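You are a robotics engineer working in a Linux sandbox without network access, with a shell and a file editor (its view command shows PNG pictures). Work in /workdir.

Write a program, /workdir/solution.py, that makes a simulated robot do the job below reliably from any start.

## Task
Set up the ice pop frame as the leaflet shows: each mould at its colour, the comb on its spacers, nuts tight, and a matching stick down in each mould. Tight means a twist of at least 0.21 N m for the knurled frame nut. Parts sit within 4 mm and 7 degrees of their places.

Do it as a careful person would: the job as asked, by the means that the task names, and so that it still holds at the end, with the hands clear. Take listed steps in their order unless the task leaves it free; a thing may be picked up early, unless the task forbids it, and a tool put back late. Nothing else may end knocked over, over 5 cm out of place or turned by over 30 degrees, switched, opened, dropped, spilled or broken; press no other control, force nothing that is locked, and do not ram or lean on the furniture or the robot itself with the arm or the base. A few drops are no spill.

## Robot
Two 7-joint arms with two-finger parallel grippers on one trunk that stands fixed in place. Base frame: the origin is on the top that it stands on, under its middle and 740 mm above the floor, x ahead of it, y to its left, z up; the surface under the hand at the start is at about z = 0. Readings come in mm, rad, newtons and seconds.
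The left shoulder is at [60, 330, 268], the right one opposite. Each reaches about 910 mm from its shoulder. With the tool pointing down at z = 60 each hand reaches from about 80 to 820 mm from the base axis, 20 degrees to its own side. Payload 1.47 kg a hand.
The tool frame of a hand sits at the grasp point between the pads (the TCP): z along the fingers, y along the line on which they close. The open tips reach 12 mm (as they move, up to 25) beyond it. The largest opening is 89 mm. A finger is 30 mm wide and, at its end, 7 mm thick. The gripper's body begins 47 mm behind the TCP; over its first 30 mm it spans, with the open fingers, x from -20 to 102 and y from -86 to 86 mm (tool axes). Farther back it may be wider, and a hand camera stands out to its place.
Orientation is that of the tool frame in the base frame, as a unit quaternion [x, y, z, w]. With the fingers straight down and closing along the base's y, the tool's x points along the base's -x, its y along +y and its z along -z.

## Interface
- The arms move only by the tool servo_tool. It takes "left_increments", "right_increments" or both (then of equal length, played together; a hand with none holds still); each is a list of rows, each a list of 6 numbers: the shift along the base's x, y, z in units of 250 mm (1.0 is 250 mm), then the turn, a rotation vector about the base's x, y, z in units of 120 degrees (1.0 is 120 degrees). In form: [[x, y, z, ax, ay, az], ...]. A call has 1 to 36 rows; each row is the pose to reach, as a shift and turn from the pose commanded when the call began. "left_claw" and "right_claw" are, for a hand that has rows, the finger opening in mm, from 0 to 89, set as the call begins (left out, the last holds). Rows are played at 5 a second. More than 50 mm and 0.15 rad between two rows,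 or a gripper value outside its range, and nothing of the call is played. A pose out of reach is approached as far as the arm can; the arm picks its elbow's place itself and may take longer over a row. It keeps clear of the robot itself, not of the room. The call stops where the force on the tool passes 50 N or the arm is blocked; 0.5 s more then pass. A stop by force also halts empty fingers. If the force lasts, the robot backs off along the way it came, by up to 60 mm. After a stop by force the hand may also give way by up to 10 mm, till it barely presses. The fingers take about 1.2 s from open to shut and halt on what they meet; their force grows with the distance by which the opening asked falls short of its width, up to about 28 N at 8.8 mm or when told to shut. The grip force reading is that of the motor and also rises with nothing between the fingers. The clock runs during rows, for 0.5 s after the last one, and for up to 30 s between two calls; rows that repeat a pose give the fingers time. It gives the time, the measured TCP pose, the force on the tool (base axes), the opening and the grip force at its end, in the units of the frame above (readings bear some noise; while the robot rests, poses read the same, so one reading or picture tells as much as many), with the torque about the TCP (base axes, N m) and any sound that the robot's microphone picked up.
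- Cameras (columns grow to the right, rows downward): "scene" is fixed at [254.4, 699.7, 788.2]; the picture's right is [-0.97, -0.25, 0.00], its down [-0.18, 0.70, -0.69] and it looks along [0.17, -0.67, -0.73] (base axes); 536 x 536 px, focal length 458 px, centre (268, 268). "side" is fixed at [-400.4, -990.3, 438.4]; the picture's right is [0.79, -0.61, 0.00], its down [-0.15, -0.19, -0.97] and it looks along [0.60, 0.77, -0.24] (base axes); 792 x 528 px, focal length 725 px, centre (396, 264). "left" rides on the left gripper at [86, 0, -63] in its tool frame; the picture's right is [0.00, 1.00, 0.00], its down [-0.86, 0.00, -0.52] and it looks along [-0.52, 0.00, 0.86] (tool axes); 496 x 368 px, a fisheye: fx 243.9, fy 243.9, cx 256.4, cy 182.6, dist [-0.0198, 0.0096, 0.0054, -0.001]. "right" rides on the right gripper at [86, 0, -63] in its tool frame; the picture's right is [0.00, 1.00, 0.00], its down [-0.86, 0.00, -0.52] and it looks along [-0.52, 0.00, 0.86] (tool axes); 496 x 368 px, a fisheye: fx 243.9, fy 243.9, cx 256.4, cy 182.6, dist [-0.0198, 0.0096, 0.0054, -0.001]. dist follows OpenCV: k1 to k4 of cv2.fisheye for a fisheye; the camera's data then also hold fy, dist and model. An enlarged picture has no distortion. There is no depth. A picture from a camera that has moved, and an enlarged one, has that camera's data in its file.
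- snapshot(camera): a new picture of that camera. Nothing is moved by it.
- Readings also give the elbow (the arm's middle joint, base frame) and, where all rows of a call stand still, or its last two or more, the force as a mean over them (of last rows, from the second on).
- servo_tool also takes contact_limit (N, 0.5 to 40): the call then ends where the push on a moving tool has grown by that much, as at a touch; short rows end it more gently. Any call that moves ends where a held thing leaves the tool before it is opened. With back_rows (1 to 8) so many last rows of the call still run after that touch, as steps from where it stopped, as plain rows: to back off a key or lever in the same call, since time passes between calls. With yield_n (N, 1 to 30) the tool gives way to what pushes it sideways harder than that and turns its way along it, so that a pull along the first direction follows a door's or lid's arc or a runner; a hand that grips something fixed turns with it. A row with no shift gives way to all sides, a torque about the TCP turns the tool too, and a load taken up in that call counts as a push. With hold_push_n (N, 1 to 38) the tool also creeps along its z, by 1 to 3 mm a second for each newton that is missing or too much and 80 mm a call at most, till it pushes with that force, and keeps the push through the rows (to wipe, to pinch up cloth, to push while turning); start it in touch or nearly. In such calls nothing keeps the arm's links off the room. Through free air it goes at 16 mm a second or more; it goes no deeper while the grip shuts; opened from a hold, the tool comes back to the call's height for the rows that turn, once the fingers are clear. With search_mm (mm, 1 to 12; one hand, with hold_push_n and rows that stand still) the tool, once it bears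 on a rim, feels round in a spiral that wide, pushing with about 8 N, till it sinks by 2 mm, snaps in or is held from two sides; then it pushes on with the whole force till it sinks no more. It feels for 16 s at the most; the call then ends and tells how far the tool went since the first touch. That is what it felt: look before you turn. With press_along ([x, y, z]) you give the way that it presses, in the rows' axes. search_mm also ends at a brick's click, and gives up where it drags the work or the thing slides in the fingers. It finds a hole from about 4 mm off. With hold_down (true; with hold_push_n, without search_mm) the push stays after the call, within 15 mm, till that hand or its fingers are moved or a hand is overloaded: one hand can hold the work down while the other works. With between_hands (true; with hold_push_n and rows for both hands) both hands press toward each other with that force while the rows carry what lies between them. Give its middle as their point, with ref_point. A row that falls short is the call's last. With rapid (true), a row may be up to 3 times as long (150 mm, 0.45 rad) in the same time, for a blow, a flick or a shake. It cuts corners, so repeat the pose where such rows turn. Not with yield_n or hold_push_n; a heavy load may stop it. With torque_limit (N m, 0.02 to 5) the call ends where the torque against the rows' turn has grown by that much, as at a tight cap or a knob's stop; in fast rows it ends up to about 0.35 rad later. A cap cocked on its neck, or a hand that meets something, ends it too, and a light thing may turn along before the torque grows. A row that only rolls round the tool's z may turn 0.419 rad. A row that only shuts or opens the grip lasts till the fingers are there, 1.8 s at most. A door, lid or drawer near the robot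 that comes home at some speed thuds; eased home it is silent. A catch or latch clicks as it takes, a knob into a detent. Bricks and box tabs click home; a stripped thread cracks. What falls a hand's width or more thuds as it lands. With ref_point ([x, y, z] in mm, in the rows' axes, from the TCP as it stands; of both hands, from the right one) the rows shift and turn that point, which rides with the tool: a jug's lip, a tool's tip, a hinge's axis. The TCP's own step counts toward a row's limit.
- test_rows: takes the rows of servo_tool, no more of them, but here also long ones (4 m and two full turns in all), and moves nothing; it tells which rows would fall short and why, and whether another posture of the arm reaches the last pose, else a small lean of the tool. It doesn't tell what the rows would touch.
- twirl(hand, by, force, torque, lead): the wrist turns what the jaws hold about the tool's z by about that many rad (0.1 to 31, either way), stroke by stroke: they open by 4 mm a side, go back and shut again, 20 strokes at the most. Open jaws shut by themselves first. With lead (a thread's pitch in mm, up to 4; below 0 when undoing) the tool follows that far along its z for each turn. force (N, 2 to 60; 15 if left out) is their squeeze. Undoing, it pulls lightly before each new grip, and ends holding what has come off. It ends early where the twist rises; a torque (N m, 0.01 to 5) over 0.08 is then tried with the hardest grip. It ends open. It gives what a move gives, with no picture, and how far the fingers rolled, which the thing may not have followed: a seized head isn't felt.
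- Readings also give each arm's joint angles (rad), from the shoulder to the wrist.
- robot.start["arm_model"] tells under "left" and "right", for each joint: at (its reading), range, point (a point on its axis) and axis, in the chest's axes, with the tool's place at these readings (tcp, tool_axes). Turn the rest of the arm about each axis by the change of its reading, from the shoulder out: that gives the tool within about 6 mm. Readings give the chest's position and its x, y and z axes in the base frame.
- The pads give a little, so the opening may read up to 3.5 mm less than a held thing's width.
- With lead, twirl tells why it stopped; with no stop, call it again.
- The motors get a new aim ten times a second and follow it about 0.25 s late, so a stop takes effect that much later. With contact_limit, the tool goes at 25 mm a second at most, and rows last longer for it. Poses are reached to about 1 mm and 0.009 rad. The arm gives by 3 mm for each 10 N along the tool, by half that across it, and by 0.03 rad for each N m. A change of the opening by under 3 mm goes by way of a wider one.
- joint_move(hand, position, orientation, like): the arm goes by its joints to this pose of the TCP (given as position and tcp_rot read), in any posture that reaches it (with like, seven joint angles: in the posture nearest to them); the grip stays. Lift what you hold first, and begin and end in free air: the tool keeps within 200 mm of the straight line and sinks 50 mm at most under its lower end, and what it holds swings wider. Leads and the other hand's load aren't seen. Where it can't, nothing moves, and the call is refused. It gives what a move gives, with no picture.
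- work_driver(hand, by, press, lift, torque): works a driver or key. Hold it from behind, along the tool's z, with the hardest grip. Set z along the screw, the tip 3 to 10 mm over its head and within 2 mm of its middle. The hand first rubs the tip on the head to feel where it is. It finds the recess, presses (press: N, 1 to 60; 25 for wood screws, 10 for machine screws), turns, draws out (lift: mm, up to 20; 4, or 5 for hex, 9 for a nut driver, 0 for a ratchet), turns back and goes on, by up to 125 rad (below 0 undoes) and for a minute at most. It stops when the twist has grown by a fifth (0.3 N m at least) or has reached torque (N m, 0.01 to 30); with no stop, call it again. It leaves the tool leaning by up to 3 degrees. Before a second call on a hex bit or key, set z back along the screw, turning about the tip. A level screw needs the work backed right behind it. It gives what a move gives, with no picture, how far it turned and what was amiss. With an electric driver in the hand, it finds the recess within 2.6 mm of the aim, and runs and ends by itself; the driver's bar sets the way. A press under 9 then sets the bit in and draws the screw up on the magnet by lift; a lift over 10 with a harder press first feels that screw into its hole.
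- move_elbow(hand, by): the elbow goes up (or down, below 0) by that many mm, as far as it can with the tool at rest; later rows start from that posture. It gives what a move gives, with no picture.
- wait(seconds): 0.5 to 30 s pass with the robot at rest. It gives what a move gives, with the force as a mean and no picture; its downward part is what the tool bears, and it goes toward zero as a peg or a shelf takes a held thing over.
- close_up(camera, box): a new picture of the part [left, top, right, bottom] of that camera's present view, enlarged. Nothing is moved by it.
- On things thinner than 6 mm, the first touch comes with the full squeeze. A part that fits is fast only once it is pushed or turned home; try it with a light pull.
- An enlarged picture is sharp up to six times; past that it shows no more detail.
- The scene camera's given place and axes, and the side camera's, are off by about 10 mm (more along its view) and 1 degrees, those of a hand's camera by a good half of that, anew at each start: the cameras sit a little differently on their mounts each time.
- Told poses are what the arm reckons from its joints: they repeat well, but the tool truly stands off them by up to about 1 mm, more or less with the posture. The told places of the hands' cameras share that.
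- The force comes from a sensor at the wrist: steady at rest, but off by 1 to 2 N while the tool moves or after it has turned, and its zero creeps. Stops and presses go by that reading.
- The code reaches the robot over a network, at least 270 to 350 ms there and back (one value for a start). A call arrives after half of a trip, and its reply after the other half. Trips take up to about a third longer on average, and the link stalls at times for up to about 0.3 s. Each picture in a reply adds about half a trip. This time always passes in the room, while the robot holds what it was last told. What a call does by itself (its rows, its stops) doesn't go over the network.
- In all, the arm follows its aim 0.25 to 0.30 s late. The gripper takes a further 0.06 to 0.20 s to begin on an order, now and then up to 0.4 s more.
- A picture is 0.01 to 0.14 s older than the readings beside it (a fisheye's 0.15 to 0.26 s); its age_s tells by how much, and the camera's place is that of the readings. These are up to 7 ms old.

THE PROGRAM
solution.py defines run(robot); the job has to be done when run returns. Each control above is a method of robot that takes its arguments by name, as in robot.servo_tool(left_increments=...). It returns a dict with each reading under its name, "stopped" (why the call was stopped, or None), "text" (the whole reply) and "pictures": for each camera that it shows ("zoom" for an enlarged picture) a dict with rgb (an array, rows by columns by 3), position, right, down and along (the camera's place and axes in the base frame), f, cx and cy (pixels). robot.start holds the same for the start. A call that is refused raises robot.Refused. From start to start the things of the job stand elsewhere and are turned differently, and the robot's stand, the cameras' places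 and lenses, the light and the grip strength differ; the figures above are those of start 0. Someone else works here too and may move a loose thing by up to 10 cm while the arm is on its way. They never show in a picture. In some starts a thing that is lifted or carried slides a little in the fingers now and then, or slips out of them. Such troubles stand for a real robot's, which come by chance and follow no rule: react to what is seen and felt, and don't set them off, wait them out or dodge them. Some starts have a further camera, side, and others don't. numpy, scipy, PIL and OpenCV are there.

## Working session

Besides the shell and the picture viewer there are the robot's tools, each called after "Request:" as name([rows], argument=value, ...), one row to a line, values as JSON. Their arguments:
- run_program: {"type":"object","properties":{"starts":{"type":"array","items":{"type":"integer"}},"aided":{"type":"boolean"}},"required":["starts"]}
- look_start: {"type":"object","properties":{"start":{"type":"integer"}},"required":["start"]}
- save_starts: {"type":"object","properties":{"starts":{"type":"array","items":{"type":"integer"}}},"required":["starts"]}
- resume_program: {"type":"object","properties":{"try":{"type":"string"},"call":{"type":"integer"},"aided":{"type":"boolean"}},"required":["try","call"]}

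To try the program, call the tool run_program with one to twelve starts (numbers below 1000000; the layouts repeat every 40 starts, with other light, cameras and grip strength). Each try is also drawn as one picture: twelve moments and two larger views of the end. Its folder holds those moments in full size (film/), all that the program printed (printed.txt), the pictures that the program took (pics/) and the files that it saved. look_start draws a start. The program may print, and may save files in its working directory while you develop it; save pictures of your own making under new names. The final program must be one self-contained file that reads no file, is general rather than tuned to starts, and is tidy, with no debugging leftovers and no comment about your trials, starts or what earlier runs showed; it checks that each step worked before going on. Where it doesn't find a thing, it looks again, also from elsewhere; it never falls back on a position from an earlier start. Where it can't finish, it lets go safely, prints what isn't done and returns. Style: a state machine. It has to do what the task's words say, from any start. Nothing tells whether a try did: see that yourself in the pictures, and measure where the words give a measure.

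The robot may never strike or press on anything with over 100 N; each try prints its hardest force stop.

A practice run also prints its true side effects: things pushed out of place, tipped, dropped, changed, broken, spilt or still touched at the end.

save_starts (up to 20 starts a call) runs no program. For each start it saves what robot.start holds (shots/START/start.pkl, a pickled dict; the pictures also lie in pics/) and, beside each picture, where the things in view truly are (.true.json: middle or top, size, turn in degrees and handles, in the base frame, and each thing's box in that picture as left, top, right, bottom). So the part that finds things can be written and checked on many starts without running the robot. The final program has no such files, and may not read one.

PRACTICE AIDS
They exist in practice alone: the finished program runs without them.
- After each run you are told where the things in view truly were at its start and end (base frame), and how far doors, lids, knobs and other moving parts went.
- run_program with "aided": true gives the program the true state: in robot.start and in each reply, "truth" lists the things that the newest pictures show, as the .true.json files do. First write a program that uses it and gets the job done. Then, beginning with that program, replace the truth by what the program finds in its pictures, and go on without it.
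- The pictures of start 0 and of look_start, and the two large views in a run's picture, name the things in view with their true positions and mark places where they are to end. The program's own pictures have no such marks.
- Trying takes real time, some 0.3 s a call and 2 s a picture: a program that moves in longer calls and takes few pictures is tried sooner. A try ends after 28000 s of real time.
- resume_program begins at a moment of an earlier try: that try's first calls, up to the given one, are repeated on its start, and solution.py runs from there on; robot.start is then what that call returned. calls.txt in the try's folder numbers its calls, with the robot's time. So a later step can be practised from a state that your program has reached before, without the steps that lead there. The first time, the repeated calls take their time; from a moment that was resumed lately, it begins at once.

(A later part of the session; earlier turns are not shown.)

```bash
cd /workdir && ls && wc -l src/*.py && cat src/j_job.py
```

```text
bak
bev.py
build.py
cache.py
d10.py
d11.py
d12.py
d13.py
d14.py
d15.py
d16.py
d17.py
d18.py
d19.py
d2.py
d20.py
d21.py
d22.py
d23.py
d24.py
d25.py
d26.py
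d27.py
d28.py
d29.py
d3.py
d30.py
d31.py
d32.py
d33.py
d34.py
d35.py
d36.py
d37.py
d38.py
d39.py
d4.py
d40.py
d41.py
d42.py
d43.py
d44.py
d45.py
d46.py
d47.py
d48.py
d49.py
d5.py
d50.py
d51.py
d52.py
d6.py
d7.py
d8.py
d9.py
dev.py
dims.py
e1.py
e2.py
e3.py
e4.py
e5.py
e6.py
ed.py
exp
fake.py
lay.py
lg.py
mkres.py
mont.py
ov.py
ovm.py
pics
runs
shots
solution.py
src
start0
top.py
tr.sh
tw.py
v
   177 src/a_geometry.py
   160 src/b_models.py
   318 src/c_vision.py
   251 src/d_search.py
    70 src/e_arm.py
   391 src/f_motion.py
    73 src/g_cell.py
   248 src/h_lookout.py
   361 src/i_grasp.py
   369 src/j_job.py
  2418 total


# ---------------------------------------------------------------- the job

SEATINGS = {MOULDS: (10.0, PLATE_TOP), SPACERS: (PLATE_TOP, STUD_TOP), COMBS: (102.0, STUD_TOP),
            NUTS: (121.5, STUD_TOP), STICKS: (38.0, 114.0)}
LOOSE = {MOULDS: 8, SPACERS: 5, COMBS: 4, NUTS: 3.5, STICKS: 3}
THREAD_PITCH, THREAD_RUN = 1.25, 7.5
TWIST = 0.36
PATIENCE = 25
AWKWARD = 70


class Seat:
    """A place in the frame for one part. The part's foot enters it at the mouth and ends at the height."""

    def __init__(self, cell, kind, colour, x):
        self.cell, self.kind, self.colour, self.x = cell, kind, colour, x
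        self.height, mouth = SEATINGS[kind]
        self.depth = mouth - self.height
        self.run_down, self.tight = 0.0, False

    def __str__(self):
        return f"{self.colour} {self.kind.name} at {self.x:+.0f} mm"

    @property
    def part(self):
        return next((part for part in self.cell.riders if part.seat is self), None)

    @property
    def done(self):
        return self.part is not None and (self.tight or self.kind is not NUTS)

    @property
    def pose(self):
        base = self.cell.frame.pose
        for part in self.cell.riders:
            if part.kind is COMBS and self.kind is STICKS:
                base = part.pose @ shift(-Z * part.seat.height)
        return base @ shift([self.x, 0, self.height])

    def poses(self, step=15):
        step = step if self.kind.is_round else 360 if self.kind is COMBS else 180
        return [self.pose @ turn(Z * yaw * DEG) for yaw in range(0, 360, step)]

    def goals(self):
        """Poses to let a part go at, each with a cost. A stick may slide the last bit, if the hand needs the room."""
        slides = (0, SLIDE, 2 * SLIDE) if self.kind is STICKS else (0,)
        return [(slide, shift(Z * slide) @ pose) for slide in slides for pose in self.poses()]

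    def nearest(self, pose):
        return max(self.poses(1), key=lambda seated: seated[:3, 0] @ pose[:3, 0])

    def holds(self, part):
        """Whether this part sits here. A nut does so anywhere on its thread."""
        if (part.kind, part.colour) != (self.kind, self.colour):
            return False
        off = part.bulk - apply(self.pose, part.kind.middle)
        if self.kind is NUTS:
            off[2] -= np.clip(off[2], -THREAD_RUN, 2)
        askew = turn_between(part.pose, self.nearest(part.pose)) * [1, 1, 0.5]
        return norm(off) < 3.5 and norm(askew) < 6 * DEG

    def take(self, part):
        part.pose = shift(-Z * self.run_down) @ self.nearest(part.pose)
        part.seat, part.at_rest = self, True


class Slit(Seat):
    """The place in the holder where a stick stands, and to which it goes back."""

    pose = None

    def __init__(self, stick):
        super().__init__(None, STICKS, stick.colour, 0)
        self.pose, self.depth = stick.pose, BLADE_TOP

    def take(self, part):
        part.pose, part.at_rest = self.pose, True


def seats_for(cell, labels):
    """All seats, in the leaflet's order."""
    seats = []
    for kind, colour, count in PARTS:
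        places = [x for x, label in zip(SLOTS, labels) if label == colour] or (STUDS if count == 2 else [0.0])
        seats += [Seat(cell, kind, colour, x) for x in places]
    return seats


def next_transfer(cell, parts, seats, shunned):
    """The best move toward filling these seats: straight in, by way of the table, or first of a part in the way."""
    on_frame = [part for part in parts if Space([cell.frame]).gap(part.balls(), floor=False) < 25 < part.bulk[2] - 50]
    pairs = min((list(zip(parts, order)) for order in itertools.permutations(seats)),
                key=lambda pairs: sum(norm(part.middle - seat.pose[:3, 3]) ** 2 - 1e7 * (part.seat is seat)
                                      for part, seat in pairs))
    pairs = [(part, seat) for part, seat in pairs if part in on_frame] or pairs
    planners = [(GripPlanner(cell, part, shunned), seat) for part, seat in pairs]
    direct = cheapest(planner.plan_into(seat) for planner, seat in planners)
    if direct and direct.cost < AWKWARD:
        return direct
    planners = [(planner, seat) for planner, seat in planners if not planner.part.seat]
    aside = cheapest(planner.plan_aside(seat) for planner, seat in planners
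                     if not (direct and planner.part.set_aside))
    if plan := cheapest([direct, aside]) or cheapest(planner.plan_room() for planner, _ in planners):
        return plan
    for part, _ in pairs:
        cell.things.remove(part)
    raise Trouble(f"the {parts[0]} can't be gripped as it seems to lie")


class Job:
    """The state machine. Each state is a method that does one step, checks it, and returns the next state."""

    def __init__(self, robot):
        self.cell = Cell(robot)
        self.lookout = Lookout(self.cell)
        self.shunned = []
        self.transfer = None
        self.most_done = self.tries = 0

    def run(self):
        state = self.survey
        while state:
            try:
                state = state()
            except Trouble as trouble:
                print(f"Trouble in '{state.__name__}': {trouble}")
                self.tries += 1
                state = self.recover if self.tries < PATIENCE else self.give_up

    def survey(self):
        self.cell.seats = seats_for(self.cell, self.lookout.survey())
        return self.choose

    def choose(self):
        """Plans the next transfer for the first step of the leaflet that isn't done."""
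        cell = self.cell
        self.transfer = None
        for seat, part in itertools.product(cell.seats, cell.parts()):
            if not seat.part and not part.seat and seat.holds(part):
                seat.take(part)
        seats = [seat for seat in cell.seats if not seat.done]
        done = len(cell.seats) - len(seats)
        self.tries, self.most_done = (0, done) if done > self.most_done else (self.tries + 1, self.most_done)
        if self.tries >= PATIENCE:
            return self.give_up
        if not seats:
            return self.inspect
        kind, colour = seats[0].kind, seats[0].colour
        seats = [seat for seat in seats if seat.kind is kind and seat.colour == colour]
        parts = [part for part in cell.parts(kind, colour) if not part.seat or part.seat in seats]
        if not parts:
            raise Trouble(f"no {colour} {kind.name} is in sight")
        for part in parts:
            if not part.at_rest and not part.studied:
                self.lookout.study(part)
                return self.choose
        self.transfer = next_transfer(cell, parts, seats, self.shunned)
        return self.approach

    def approach(self):
        """Takes the open hand over the part, and looks whether it is still there."""
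        plan, cell = self.transfer, self.cell
        arm, part, grip, pick = plan.arm, plan.part, plan.grip, plan.pick
        over = grip.backed_off(pick)
        try:
            arm.travel(over, grip.opening, between(over, pick), [grip.backed_off(plan.goal @ grip.in_part)])
        except NoWay:
            self.shunned.append((arm, pick))
            return self.choose
        view = arm.picture_of(part)
        if part.refit([view], cell.things, span=10) < SEEN or self.lookout.doubts([view], part):
            raise Trouble(f"the {part} isn't where it was")
        self.lookout.check_around(view, part.bulk)
        moved = norm((plan.pick - pick)[:3, 3]) > 5 or norm(turn_between(pick, plan.pick)) > 0.12
        if moved or GripPlanner(cell, part, []).tightness(arm, grip, plan.pick) == np.inf:
            return self.choose
        return self.grip

    def grip(self):
        plan = self.transfer
        arm, part, grip = plan.arm, plan.part, plan.grip
        last = [plan.pick @ shift(-Z * back) for back in (7, 3, 0)]
        first = plan.pick @ shift(Z * (8 - grip.standoff))
        arm.play([first] + between(first, last[0]) + last[1:], contact_limit=5)
        if norm((arm.pose - plan.pick)[:3, 3]) > 3:
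            raise Trouble(f"the fingers met something on the way to the {part}")
        if isinstance(grip, Hook):
            return self.drag
        if part.seat and part.kind is NUTS:
            return self.tighten
        arm.grip_to(0)
        if not -4 < arm.opening - grip.width < 3:
            raise Trouble(f"the {part} isn't between the fingers")
        arm.load, arm.load_in_tool, part.seat = part, inverse(grip.in_part), None
        return self.lift

    def lift(self):
        plan, arm = self.transfer, self.transfer.arm
        if not arm.lift_clear():
            arm.load = None
            raise Trouble(f"the {plan.part} is caught")
        return self.rake if plan.errand else self.redirect if plan.failures else self.carry

    def rake(self):
        """Sweeps a part out of its corner with the held stick. Where it has got to is found out later."""
        plan, arm = self.transfer, self.transfer.arm
        errand, plan.errand = plan.errand, None
        part, rake, start = errand.part, errand.grip, errand.pick
        way = (errand.goal - part.pose)[:3, 3]
        end = shift(way + rake.SLACK * unit(way)) @ start
        self.shunned.append((arm, start))
        arm.travel(rake.backed_off(start), onward=between(rake.backed_off(start), start) + between(start, end))
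        part.at_rest = part.studied = False
        if not arm.play(between(arm.aim, start, 6), contact_limit=4):
            arm.play(between(arm.aim, end, 6) + [shift(way) @ start], contact_limit=4)
        arm.move(between(arm.aim, rake.backed_off(arm.aim), 20))
        return self.carry

    def redirect(self):
        """After a failure with the part still in hand, finds the frame anew and tries again, or sets the part aside."""
        plan, arm, cell = self.transfer, self.transfer.arm, self.cell
        goal, views = None, []
        if plan.seat and plan.failures < 3:
            self.lookout.look(apply(cell.frame.pose, [[x, 0, PLATE_TOP] for x in SLOTS]), 330, views, [arm], (0, 20))
            self.lookout.follow_frame(views)
            planner = GripPlanner(cell, plan.part, self.shunned)
            goal = planner.best_goal(arm, plan.grip, arm.pose, plan.seat.goals(), plan.seat.depth + HOVER)[1]
        if goal is None:
            plan.seat, goal = None, GripPlanner(cell, plan.part, self.shunned).place_aside(arm, plan.grip)
        plan.goal = goal
        return self.carry

    def carry(self):
        plan, arm = self.transfer, self.transfer.arm
        above = shift(Z * (plan.depth + HOVER if plan.seat else 30)) @ plan.place
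        arm.travel(above, onward=between(above, plan.place))
        return self.aim

    def drag(self):
        plan, arm = self.transfer, self.transfer.arm
        if arm.play(between(arm.aim, shift((plan.goal - plan.part.pose)[:3, 3]) @ arm.aim, 5.5), contact_limit=12):
            raise Trouble(f"the {plan.part} caught on something")
        arm.aim = arm.pose
        return self.release

    def aim(self):
        """Finds, from one place, how the part sits in the fingers and where its seat is."""
        plan, arm = self.transfer, self.transfer.arm
        wide = arm.picture_of(plan.part)
        close = arm.picture(plan.part.middle, min(2.6 * plan.part.shape.radius + 25, 130))
        seen = self.lookout.fit_load(arm, [close, wide], roll=0.3 + abs(plan.grip.roll) / 3)
        if plan.seat:
            if not seen:
                raise Trouble(f"the {plan.part} isn't seen in the fingers")
            if not self.lookout.fit_frame([wide]):
                raise Trouble("the frame isn't where it was")
            plan.goal = shift(Z * plan.early) @ plan.seat.nearest(plan.goal)
        return self.lower

    def lower(self):
        """Lowers the part onto its goal, slowly where it enters the seat and where it comes to rest."""
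        plan, arm, depth = self.transfer, self.transfer.arm, self.transfer.depth
        heights = np.r_[np.arange(depth + 4, depth - 6, -2.0), np.arange(depth - 9, 3, -5.0), 1.5]
        heights = [height for height in heights if 1 < height < plan.short + 1] + [-0.5]
        poses = [shift(Z * height) @ plan.place for height in heights]
        arm.play(between(arm.aim, poses[0]) + poses[1:], contact_limit=7)
        return self.feel if plan.seat and plan.short > LOOSE[plan.part.kind] else self.release

    def feel(self):
        """Where the part has stopped short of its seat, presses it lightly, and then feels round for the way in."""
        plan, arm, short = self.transfer, self.transfer.arm, self.transfer.short
        for search in ({}, {"search_mm": 4}, {"search_mm": 7}):
            arm.play([arm.aim] * 7, hold_push_n=8, press_along=[0, 0, -1], **search)
            arm.aim = arm.pose
            if plan.short < max(short - 3, LOOSE[plan.part.kind]):
                plan.goal = shift(-Z * plan.short) @ plan.part.pose
                return self.lower
        raise Trouble(f"the {plan.part} doesn't go into its seat")

    def tighten(self):
        """Runs a nut down by some turns. It is tight if it takes the full twist at the end of its thread."""
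        plan, arm, seat = self.transfer, self.transfer.arm, self.transfer.seat
        reply = self.cell.call("twirl", hand=arm.hand, by=11 * STROKE, lead=THREAD_PITCH, torque=TWIST)
        seat.run_down = min(THREAD_RUN, seat.run_down + THREAD_PITCH * reply["fingers rolled"] / (2 * np.pi))
        seat.tight = "rose to the torque" in (reply["stopped"] or "")
        if seat.tight and seat.run_down < THREAD_RUN - 3:
            print(f"The {seat} binds, and is turned back.")
            turns = seat.run_down / THREAD_PITCH + 1
            seat.run_down, seat.tight = 0.0, False
            self.cell.call("twirl", hand=arm.hand, by=-2 * np.pi * turns, lead=-THREAD_PITCH, torque=2 * TWIST)
        arm.aim = arm.pose
        plan.goal = shift(-Z * seat.run_down) @ seat.nearest(plan.goal)
        return self.release

    def release(self):
        plan, arm = self.transfer, self.transfer.arm
        arm.load = None
        arm.grip_to(plan.grip.opening)
        if stopped := arm.play(between(arm.aim, plan.grip.backed_off(arm.aim), 20)):
            raise Trouble(stopped)
        return self.check

    def check(self):
        """Looks whether the part stays where it was put."""
        plan, part, things = self.transfer, self.transfer.part, self.cell.things
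        part.pose = shift(-Z * plan.early) @ plan.goal
        part.at_rest, part.set_aside = True, plan.seat is None
        if plan.early:
            self.lookout.study(part)
            return self.choose
        view = plan.arm.picture_of(part)
        if plan.seat:
            self.lookout.fit_frame([view])
        if part.refit([view], things, span=4) < SEEN or (plan.seat and not plan.seat.holds(part)):
            raise Trouble(f"the {part} isn't where it was put")
        if plan.seat:
            plan.seat.take(part)
            fit([view], [part.freedom()], things, (3, 2))
        return self.choose

    def recover(self):
        """Sets down what is still held, or else frees the hand and looks anew where the trouble was."""
        plan, cell = self.transfer, self.cell
        if not cell.seats:
            return self.survey
        if not plan:
            self.lookout.rescan(cell.frame.middle)
            return self.choose
        arm, part = plan.arm, plan.part
        self.shunned.append((arm, plan.place if arm.load else plan.pick))
        cell.call("wait", seconds=1.5)
        if arm.load and arm.is_gripping and not part.seat:
            plan.failures += 1
            return self.lift
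        arm.load = part.seat = self.transfer = None
        cell.things.remove(part)
        arm.back_out()
        self.lookout.rescan(part.bulk)
        return self.choose

    def inspect(self):
        """Looks over the finished frame from both sides, which also leaves the hands clear of it."""
        cell, views = self.cell, []
        for _ in range(3):
            self.lookout.look(apply(cell.frame.pose, [[x, 0, 110] for x in SLOTS]), 290, views, pitches=(0, -20))
        self.lookout.follow_frame(views)
        amiss = [part for part in cell.riders if self.lookout.doubts(views, part)]
        for part in amiss:
            cell.things.remove(part)
        if amiss:
            raise Trouble(f"the {amiss[0]} isn't in its seat")
        print("The frame is set up.")

    def give_up(self):
        """Lowers what is held until it rests on something, lets go, and tells what is left to do."""
        for arm in self.cell.arms:
            with contextlib.suppress(Trouble):
                if arm.load:
                    arm.play(between(arm.aim, shift(-Z * arm.load.heights.min()) @ arm.aim), contact_limit=4)
            arm.load = None
            with contextlib.suppress(Trouble):
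                arm.back_out()
        print("Not done:", ", ".join(str(seat) for seat in self.cell.seats if not seat.done) or "the whole job")


def run(robot):
    Job(robot).run()
```

```bash
cd /workdir && cat src/h_lookout.py src/d_search.py
```

```text
# ---------------------------------------------------------------- looking

SEEN = 0.55


class Lookout:
    """Keeps the cell's knowledge of the things up to date."""

    def __init__(self, cell):
        self.cell = cell

    def look(self, points, far, views, arms=None, pitches=(28,), width=None):
        """Adds the most telling new view of these points to the views."""
        arm = self.cell.go_to_see(points, far, views, arms, pitches)
        views.append(arm.picture(np.mean(points, axis=0), width) if width else arm.picture())
        views[-1].robot_bodies += [Body(arm.load.shape, arm.load.pose) for arm in self.cell.arms if arm.load]

    def first_looks(self):
        """Lifts each hand where it is and tips its camera down, to find the table and with it the wall."""
        cell, views = self.cell, []
        balls = np.vstack([arm.balls(arm.linkage.told) for arm in cell.arms] + [STAND_BALLS[:3]])
        for arm in sorted(cell.arms, key=lambda arm: -arm.pose[2, 3]):
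            goal = arm.pose @ about(Z * -200, Y * (25 * DEG - np.arcsin(arm.pose[2, 0])))
            goal[2, 3] = 400
            arm.move(between(arm.pose, goal))
            views.append(arm.picture(slope=1.4))
        fixed = [View(picture, Mount(), (), balls) for name, picture in cell.robot.start["pictures"].items()
                 if name not in HANDS]
        cell.table = find_table(views + fixed, [arm.linkage.shoulder for arm in cell.arms])
        return views

    def survey(self):
        """Finds how the cameras sit on the hands, and every thing on the table. Returns the labels' colours."""
        cell, frame = self.cell, None
        views = [] if cell.table else self.first_looks()
        for count in (9, 11, 13, 15):
            while len(views) < count:
                self.look(cell.table_points(), 470, views)
            for arm in cell.arms:
                shift_mount(arm.mount, views)
            if comb := find_part(views, COMBS, "blue", Ground(cell.table.pose, TABLE_SIZE, 5.0), [], 0):
                fit(views, [Freedom(comb, ON_TABLE)], [], (12, 8, 5, 3), True, self.mount_freedoms(0.1))
                if frame := find_fixture(views, FRAME, cell.table, [comb]):
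                    break
        else:
            raise Trouble("the frame or the comb wasn't found")
        cell.frame, cell.things = frame, [frame, comb]
        self.calibrate(views, (4, 3, 2, 2))
        comb.refit(views, cell.things)
        self.find_missing(views)
        near = self.near_views()
        views += near
        self.calibrate(views, (6, 4))
        labels = self.read_labels(views)
        self.calibrate(views, (4, 3, 2, 2))
        if any(support([view for view in near if view.mount is one.mount], frame, cell.things)[0] < SEEN for one in near):
            raise Trouble("the frame isn't where it was")
        for thing in cell.things:
            fit(views, [thing.freedom() if isinstance(thing, Part) else Freedom(thing, ON_TABLE)], cell.things, (3, 2))
        self.search(views)
        return labels

    def near_views(self):
        """Views of the frame from near by, with each camera and from several sides."""
        near, points = [], apply(self.cell.frame.pose, [[x, 0, PLATE_TOP] for x in SLOTS])
        for arm in self.cell.arms:
            own = []
            with contextlib.suppress(NoWay):
                for pitches in ((0,), (25, -15), (0,)):
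                    self.look(points, 230, own, [arm], pitches)
            near += own
        return near

    def mount_freedoms(self, spread):
        """Lets each camera turn about its hand's TCP, and shift by about so many mm."""
        return [Freedom(arm.mount, (spread, spread, 2 * spread, 0.7, 0.7, 0.7), shift(inverse(CAMERA)[:3, 3]))
                for arm in self.cell.arms]

    def calibrate(self, views, reaches):
        """Fits both camera mounts closely, to views of the frame, the comb and their own fingers."""
        cell = self.cell
        free = [Freedom(body, ON_TABLE) for body in [cell.frame] + cell.parts(COMBS)]
        free += [Freedom(finger, (0.2, 0.2, 0.2, 0, 0, 0)) for view in views[-6:] for finger in view.fingers]
        fit(views, free, cell.things, reaches, mounts=self.mount_freedoms(1.5))

    def read_labels(self, views):
        """Turns the known frame so that its labels are on its -y side, and returns their colours."""
        frame = self.cell.frame
        patch = np.array([[x, -47, z] for x in np.linspace(-17, 17, 6) for z in (58, 62, 72, 76)])
        for _ in range(6):
            readings = []
            for pose in (frame.pose, frame.pose @ turn(Z * np.pi)):
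                votes = np.zeros((len(SLOTS), len(COLOURS)))
                for view, (k, x) in itertools.product(views, enumerate(SLOTS)):
                    points = apply(pose, patch + X * x)
                    if unit(view.eye - points[0]) @ pose[:3, 1] < -0.2:
                        shown = view.shows(points, [thing for thing in self.cell.things if thing is not frame])
                        columns, rows = np.int32(np.rint(view.project(points[shown]))).T
                        votes[k] += np.bincount(view.colours[rows, columns], minlength=len(COLOURS))
                readings.append((votes[:, [COLOURS.index(colour) for colour in FLAVOURS]], pose))
            votes, frame.pose = max(readings, key=lambda reading: reading[0].sum())
            labels = [FLAVOURS[k] for k in votes.argmax(1)]
            if sorted(labels) == sorted(2 * FLAVOURS) and np.all(votes.max(1) > 8 + 0.6 * votes.sum(1)):
                return labels
            sides = [[x, y, 66] for x in SLOTS for y in (-49, 49)]
            self.look(apply(frame.pose, sides), 300, views, pitches=(-15,))
        raise Trouble("the frame's labels can't be read")

    def missing(self):
        shapes = [thing.shape for thing in self.cell.things]
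        return ([shape for shape in FIXTURES if shape not in shapes],
                [(kind, colour) for kind, colour, count in PARTS for _ in range(count - len(self.cell.parts(kind, colour)))])

    def find_missing(self, views):
        """Adds to the known things whichever of the missing ones these views show."""
        cell = self.cell
        fixtures, parts = self.missing()
        for shape in fixtures:
            cell.things += filter(None, [find_fixture(views, shape, cell.table, cell.things)])
        ground = Ground(cell.table.pose, TABLE_SIZE, 5.0)
        for kind, colour in parts:
            cell.things += filter(None, [self.find(views, kind, colour, ground)])

    def find(self, views, kind, colour, ground):
        """A part of this kind and colour that wasn't known, in a seat or else over this ground, or None."""
        things = self.cell.things
        for seat in self.cell.seats:
            part = Part(kind, colour, seat.pose)
            if seat.holds(part) and not any(map(seat.holds, self.cell.parts())):
                share = min(part.refit(views, things), colour_share(views, part, things))
                shown = support(views, part, things)[1] / len(part.shape.points)
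                if share > 0.7 and shown > 0.08 and seat.holds(part):
                    return part
        return find_part(views, kind, colour, ground, things)

    def search(self, views):
        """Looks over the table from more and more places, as long as a part is missing."""
        for far in (400, 330, 330, 330, 280):
            self.find_missing(views)
            if not self.missing()[1]:
                return
            for _ in range(3):
                self.look(self.cell.table_points(), far, views)
        self.find_missing(views)

    def rescan(self, point):
        """Looks anew around a point, forgets what is no longer where it was, and finds it again."""
        cell, views = self.cell, []
        for _ in range(3):
            self.look(circle(200, 20, point[:2], 6).tolist() + [[*point[:2], 20]], 370, views)
        self.follow_frame(views)
        cell.things = [thing for thing in cell.things if thing is cell.frame or not self.doubts(views, thing)]
        self.search(views)

    def study(self, part):
        """Finds from near by how a part lies, or that it isn't there."""
        cell, views = self.cell, []
        size = 130 + 2 * part.shape.radius
        for pitches in ((28, 0), (0,), (0, -15)):
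            try:
                self.look([part.bulk], 150 + size / 2, views, pitches=pitches, width=size)
            except NoWay:
                self.look([part.bulk], 270 + size / 2, views, pitches=(28, 0), width=size)
        self.fit_frame(views)
        cell.things.remove(part)
        ground = Ground(flat(*part.bulk[:2], 0), (size, size), 3.0)
        found = self.find(views, part.kind, part.colour, ground)
        if found:
            found.studied = True
            cell.things.append(found)

    def doubts(self, views, thing, within=2.5):
        """Whether these views should show a good deal of a thing, and don't."""
        others = self.cell.things
        share, tried = support(views, thing, others, within)
        if tried < 0.12 * len(thing.shape.points):
            return False
        return share < 0.5 or (thing.colour not in (None, "white") and colour_share(views, thing, others) < 0.35)

    def check_around(self, view, point):
        """Makes sure that the things near a point are where they were."""
        things = self.cell.things
        for thing in things:
            if norm(thing.middle - point) < thing.shape.radius + 70 and self.doubts([view], thing, within=4):
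                raise Trouble(f"something has changed around {np.round(thing.middle)}")

    def fit_frame(self, views, span=8.0):
        """Fits the frame, with what sits in it. Returns whether these views bear it out."""
        cell, frame = self.cell, self.cell.frame
        group = [frame] + cell.riders
        before, start = [thing.pose for thing in group], frame.pose
        for reach in (0, span):
            frame.pose = shift(-Z * start[2, 3]) @ start
            if reach:
                slide(views, frame, cell.things, reach)
            for rider in group[1:]:
                rider.pose = frame.pose @ inverse(start) @ rider.pose
            fit(views, [Freedom(frame, (4, 4, 0.3, 0, 0, 2), riders=group[1:])], cell.things, (6, 3, 2))
            shares, counts = np.array([support(views, thing, cell.things, within=0.8) for thing in group]).T
            if shares @ counts >= SEEN * counts.sum():
                return True
            for thing, pose in zip(group, before):
                thing.pose = pose
        return False

    def follow_frame(self, views):
        """Finds the frame again if it has been moved, and takes what sits in it along."""
        cell, frame = self.cell, self.cell.frame
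        for _ in range(4):
            if self.fit_frame(views):
                return
            for _ in range(2):
                self.look(apply(frame.pose, oblong(450, 200, 40)), 420, views)
            found = find_fixture(views, FRAME, cell.table, [], least_share=0.3)
            if found:
                half_turn = turn(Z * np.pi * (found.pose[:3, 0] @ frame.pose[:3, 0] < 0))
                change = found.pose @ half_turn @ inverse(frame.pose)
                for thing in [frame] + cell.riders:
                    thing.pose = change @ thing.pose
        raise Trouble("the frame wasn't found again")

    def fit_load(self, arm, views, roll=0.3):
        """Finds how the load sits between the fingers, where it may have slid along the pads and turned on them.

        Its distance from the camera shows least, so that is left as it was unless the picture speaks against it.
        """
        part, others, start = arm.load, self.cell.things, arm.load.pose
        pads = arm.pose @ shift(Z * (tip_reach(arm.opening) - 7))
        sight = pads @ turn(Y * -46 * DEG)
        guesses = [(0, 0, 0.1, 0, 0.12), (0, 0, 2, 0, 0.04)]
        for skew in (0, 5) if part.kind is MOULDS else (0,):
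            guesses += [(angle, 16, 2, skew, -skew / 60) for angle in (0, 7, -7, 15, -15, 25, -25)]
        results = []
        for angle, span, freedom, skew, bonus in guesses:
            part.pose = about(pads[:3, 3], pads[:3, 1] * angle * DEG) @ start
            spread = 3, 0.5, freedom, roll + skew, 0.3 + 2 * freedom, 0.3 + skew
            if span:
                slide(views, part, others, span, (pads[:3, 0], pads[:3, 2]))
            fit(views, [Freedom(part, spread, sight)], others, (10 + 2 * skew, 6 + skew, 3 + skew // 2, 2, 2))
            results.append((support(views, part, others, 0.4, evenly=True)[0] + bonus, part.pose))
            if len(results) > 1 and max(share for share, _ in results) > 0.88 - 0.03 * skew:
                break
        share, pose = max(results, key=lambda pair: pair[0])
        part.pose = pose if share > 0.5 else start
        arm.load_in_tool = inverse(arm.pose) @ part.pose
        return share > 0.5


# ---------------------------------------------------------------- finding things

class Ground:
    """A grid over a part of the room, on which views are laid as if all that they show were at one height."""

    def __init__(self, pose, size, cell):
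        self.counts = [fft.next_fast_len(int(side / cell)) for side in size]
        self.cell = cell
        self.pose = pose @ shift([-cell * self.counts[0] / 2, -cell * self.counts[1] / 2, 0])
        rows, columns = np.indices(self.counts[::-1]) * cell
        self.points = apply(self.pose, np.dstack([columns, rows, 0 * rows]))

    def lay(self, view, image, z):
        relative = inverse(view.pose) @ self.pose @ shift(Z * z)
        lens = np.array([[view.f, 0, view.centre[0]], [0, view.f, view.centre[1]], Z])
        warp = lens @ relative[:3, [0, 1, 3]] * [self.cell, self.cell, 1]
        laid = cv2.warpPerspective(image, warp, self.counts, flags=cv2.INTER_LINEAR | cv2.WARP_INVERSE_MAP)
        laid[(self.points + Z * z - view.eye) @ view.pose[:3, 2] < 30] = 0
        return laid

    def edges(self, views, z, known=()):
        """The edges at height z on which the views agree: their strength, and twice their angle as its phase."""
        total, count = 0, 1.5
        for view in views:
            shown = self.lay(view, np.uint8(view.open_pixels(known)), z)
            shown = cv2.erode(shown, np.ones((5, 5), np.uint8))
            laid = self.lay(view, np.log(cv2.GaussianBlur(view.rgb, (0, 0), self.cell / 5) + 25), z)
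            slope = cv2.Sobel(laid, -1, 1, 0) + 1j * cv2.Sobel(laid, -1, 0, 1)
            doubled = np.square(slope).mean(2)
            total, count = total + shown * doubled / (np.abs(doubled) + 0.15), count + shown
        return ndimage.gaussian_filter(total / count, 0.8)

    def match(self, views, shape, heights, yaws, known=(), bears=()):
        """The likeliest level poses of a shape, by its edges at these heights. It may have to bear some points."""
        layers = []
        for z in heights:
            level = (np.abs(shape.points[:, 2] - z) < 0.1) & (np.abs(shape.tangents[:, 2]) < 0.1)
            spectrum = fft.fft2(self.edges(views, z, known).astype(np.complex64))
            layers.append((spectrum, shape.points[level] @ [1, 1j, 0], shape.tangents[level] @ [1, 1j, 0]))
        peaks = []
        for yaw in yaws:
            total = 0
            for spectrum, points, tangents in layers:
                cells = points * np.exp(1j * yaw) / self.cell
                marks = np.zeros_like(spectrum)
                marks[np.rint(cells.imag).astype(int), np.rint(cells.real).astype(int)] = -tangents ** 2
                total = total + spectrum * np.conj(fft.fft2(marks) * np.complex64(np.exp(2j * yaw)))
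            score = fft.ifft2(total).real
            turned = turn(Z * (yaw + heading(self.pose[:3, 0])))
            for point in bears:
                score *= np.all(np.abs((point - self.points) @ turned[:3, :2]) < shape.high[:2] - 30, axis=2)
            best = np.unravel_index(np.argmax(score), score.shape)
            peaks.append((score[best], shift(self.points[best]) @ turned))
        poses = []
        for _, pose in sorted(peaks, key=lambda peak: -peak[0]):
            if all(norm(apply(pose, shape.corners) - apply(other, shape.corners)).max() > 8 * self.cell
                   for other in poses):
                poses.append(pose)
        return poses[:6]


def find_table(views, shoulders):
    ground = Ground(flat(350, 0, 0), (2300, 2700), 9.0)
    return Body(TABLE, ground.match(views, TABLE, [0], np.arange(-75, 76) * DEG, bears=shoulders)[0])


SOCKETS = {(MOULD, RACK): np.array([[x, y, 8.0] for x, y in CUPS]),
           (STICK, HOLDER): np.array([[x, y, 4.0] for x in (-48, 0, 48) for y in (-30, 30)])}
FIXTURES = {FRAME: ([PLATE_TOP], np.arange(0, 180, 1.5), None), LEAFLET: ([6, 264], np.arange(-130, -49, 1.5), None),
            RACK: ([5.5, 29], np.arange(0, 180, 3), "white"), HOLDER: ([74], np.arange(0, 180, 4), "white")}


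def find_fixture(views, shape, table, known, least_share=0.45):
    """The frame, the leaflet, the rack or the stick holder, or None if the views don't show it well."""
    heights, yaws, colour = FIXTURES[shape]
    best, best_share = None, least_share
    for pose in Ground(table.pose, TABLE_SIZE, 4.0).match(views, shape, heights, yaws * DEG, known):
        body = Body(shape, pose, colour)
        fit(views, [Freedom(body, ON_TABLE)], known, (4, 2))
        share = support(views, body, known)[0] * (min(1, 0.4 + colour_share(views, body, known)) if colour else 1)
        if share > best_share:
            best, best_share = body, share
        if best_share > 0.75:
            break
    return best


def colour_share(views, body, others):
    """The share of a body's open outline that has its colour, or is too bright to tell."""
    others = [other for other in others if other is not body]
    solid = body.shape.solids[0]
    points = apply(body.pose, np.vstack([solid.middle + share * (solid.corners - solid.middle) for share in (0.52, 0.8)]))
    right = total = 1
    for view in views:
        shown = view.shows(points, [other for other in others if may_overlap(view.eye, body, other)])
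        columns, rows = np.int32(np.rint(view.project(points[shown]))).T
        right += np.sum((view.mask(body.colour) | view.glare)[rows, columns])
        total += len(rows)
    return right / total


class Part(Body):
    """A part of the job. It is at rest if it lies flat on the table or sits in a socket, and else it may lean."""

    def __init__(self, kind, colour, pose):
        super().__init__(kind.shape, pose, colour)
        self.kind = kind
        self.at_rest = self.studied = self.set_aside = False
        self.seat = None

    def __str__(self):
        return f"{self.colour} {self.kind.name}"

    @property
    def bulk(self):
        return apply(self.pose, self.kind.middle)

    def balls(self):
        return move_balls(self.pose, shape_balls(self.shape))

    def freedom(self):
        """How a fit may move the part. The turn of a round or slender one hardly shows while it stands."""
        keeps_turn = (self.kind.is_round or self.kind is STICKS) and abs(self.pose[2, 2]) > 0.9
        return Freedom(self, (30, 30, 0, 0, 0, 0 if keeps_turn else 20) if self.at_rest else (3, 3, 3, 5, 5, 5))

    def settle(self, bodies, lean=10 * DEG, gap=9.0):
        """Sets the part level on what is under it, if it is within that lean and gap of lying so."""
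        twins = [self.pose @ turn(Z * angle) for angle in np.arange(0, 360, 3 if self.kind.is_round else 180) * DEG]
        twins += [twin @ about(self.kind.middle, X * np.pi) for twin in twins if self.kind is SPACERS]
        twin, rest = max(itertools.product(twins, self.kind.rests), key=lambda pair: pair[0][2, :3] @ pair[1][2, :3])
        levelling = lean_between(twin[:3, :3] @ rest[2, :3], Z)
        pose = about(self.bulk, levelling) @ twin
        levels = [0.0]
        for body in bodies:
            local = apply(inverse(body.pose), self.bulk)
            if body is self or np.any(local[:2] < body.shape.low[:2]) or np.any(local[:2] > body.shape.high[:2]):
                continue
            levels.append(apply(body.pose, body.shape.solids[0].corners)[:, 2].max())
            for socket in SOCKETS.get((self.shape, body.shape), []):
                if norm(local - self.kind.middle - socket) < 14 and tilt_of(self.pose) < 2 * lean:
                    self.pose, self.at_rest = body.pose @ shift(socket), True
                    return
        above = min(apply(pose, self.shape.corners)[:, 2].min() - np.array(levels), key=abs)
        if norm(levelling) < lean and abs(above) < gap:
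            self.pose = shift(-Z * above) @ pose
            self.at_rest = self.heights.min() < 7

    def close_in(self, views, others):
        """Fits the part roughly, by the outline of its colour, from a few mm and degrees away."""
        scale = max(view.scale(self.bulk) * view.holds(view.project(self.bulk)) for view in views)
        if scale > 1.5 or not self.at_rest:
            reaches = np.clip(np.int32(scale * np.array([8, 6, 4, 3, 2, 2])), 3, 24)
            fit(views, [self.freedom() if self.at_rest else Freedom(self, ANY_WAY)], others, reaches, by_colour=True)

    def refit(self, views, others, span=0.0):
        """Fits the part anew, from up to span away and in each of its likenesses. Returns its share of support."""
        start, results = self.pose, []
        for bonus, likeness in zip((0.02, 0), [np.eye(4)] + self.kind.likenesses):
            self.pose = start @ likeness
            if self.kind is STICKS and self.pose[2, 2] < -0.7:
                continue
            if span:
                slide(views, self, others, span)
            fit(views, [self.freedom()], others, (6, 3, 2, 2) if span else (3, 2, 2))
            results.append((support(views, self, others)[0] + bonus, self.pose))
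        share, self.pose = max(results, key=lambda pair: pair[0])
        return share


class Evidence:
    """For each view, how much each pixel speaks for or against a part of one kind and colour that isn't known yet."""

    def __init__(self, views, kind, colour, known):
        self.views, self.kind, self.weights = views, kind, []
        for view in views:
            own = view.mask(colour)
            fresh = own & view.open_pixels()
            for body in known:
                if (body.colour or "white") == colour:
                    over = [other for other in known if other.heights.min() > body.heights.max()]
                    fresh &= ~view.covered([body], 2 if colour == "white" else 1) | view.covered(over)
            _, patches, stats, middles = cv2.connectedComponentsWithStats(np.uint8(fresh))
            scales = np.array([view.scale(point) for point in view.at_height(np.nan_to_num(middles), 60)])
            vast = stats[:, cv2.CC_STAT_AREA] > 1.2 * kind.area * scales ** 2
            weight = np.where(view.mask("dark") & ~view.covered(known), -1.0, -0.35)
            weight[own | view.glare] = 0
            weight[fresh] = np.where(view.covered([b for b in known if b.colour is None]), 0.5, 1.0)[fresh]
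            weight[fresh & vast[patches]] = -0.1
            self.weights.append(np.float32(weight * view.open_pixels()))

    def likely_points(self, ground, count, dice):
        """Points drawn from where the views agree on the colour."""
        heights = np.arange(8, 145, 12)
        votes = np.array([sum(ground.lay(view, weight, z) for view, weight in zip(self.views, self.weights))
                          for z in heights], float)
        votes = np.maximum(votes - 0.4 * votes.max(), 0) ** 2 + 1e-12
        layer, *cell = np.unravel_index(dice.choice(votes.size, count, p=votes.ravel() / votes.sum()), votes.shape)
        return ground.points[tuple(cell)] + heights[layer, None] * Z

    def score(self, middles, axes):
        """The weighted area that a part's outline covers in all views, for many poses at once."""
        skin = np.float32((self.kind.skin - self.kind.middle) @ axes.transpose(0, 2, 1) + middles[:, None])
        total = 0
        for view, weight in zip(self.views, self.weights):
            pixels = np.float32(view.project(skin))
            areas = np.abs(np.einsum("hj,hjk->hk", unit(view.eye - middles), axes) @ self.kind.skin_normals.T) / 2
            total = total + np.sum(areas * cv2.remap(weight, pixels, None, cv2.INTER_LINEAR), axis=1)
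        return total

    def evolve(self, middles, axes, tipping, dice):
        """The best score and pose that grow out of these poses by ever smaller random changes."""
        for spread in np.geomspace(1, 0.12, 9):
            lowest = ((self.kind.shape.corners - self.kind.middle) @ axes[:, 2].T).min(0)
            middles[:, 2] = np.maximum(middles[:, 2], -lowest)
            scores = self.score(middles, axes)
            order = np.argsort(-scores)
            kept = np.r_[order[:10], np.repeat(order[:20], 9)]
            middles, axes = middles[kept], axes[kept]
            steps = dice.normal(size=(2, 180, 3)) * spread
            middles[10:] += np.einsum("hjk,hk->hj", axes[10:], steps[0] * (2 + 0.07 * self.kind.size))
            angle = min(0.3, 16 / self.kind.size.max())
            axes[10:] = Rotation.from_rotvec(steps[1] * [tipping, tipping, 1] * angle).as_matrix() @ axes[10:]
        pose = shift(middles[0])
        pose[:3, :3] = axes[0]
        return scores.max(), pose @ shift(-self.kind.middle)


def find_part(views, kind, colour, ground, known, least_share=0.5):
    """The likeliest part of this kind and colour besides the known things, or None."""
    evidence, dice = Evidence(views, kind, colour, known), np.random.default_rng(len(views))
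    middles = evidence.likely_points(ground, 500, dice)
    yaws = Rotation.from_rotvec(dice.uniform(0, 2 * np.pi, (500, 1)) * Z).as_matrix()
    found = [evidence.evolve(middles.copy(), yaws @ rest[:3, :3], 0, dice) for rest in kind.rests]
    top, pose = max(found, key=lambda pair: pair[0])
    for _ in range(5 * (kind in (MOULDS, STICKS))):
        middles = apply(pose, kind.middle) + 5 * dice.normal(size=(500, 3))
        found.append(evidence.evolve(middles, Rotation.random(500, dice).as_matrix(), 1, dice))
    top = max(score for score, _ in found)
    best, best_merit = None, 0.0
    for score, pose in found:
        if score > max(0.75 * top, 0.17 * kind.area):
            part = Part(kind, colour, pose)
            part.settle(known, gap=60 if kind is COMBS else 9)
            part.close_in(views, known)
            share = part.refit(views, known)
            merit = share + 0.5 * score / top + 0.12 * part.at_rest + 0.06 * (tilt_of(part.pose) < 0.01)
            if share >= least_share and merit > best_merit:
                best, best_merit = part, merit
    return best
```

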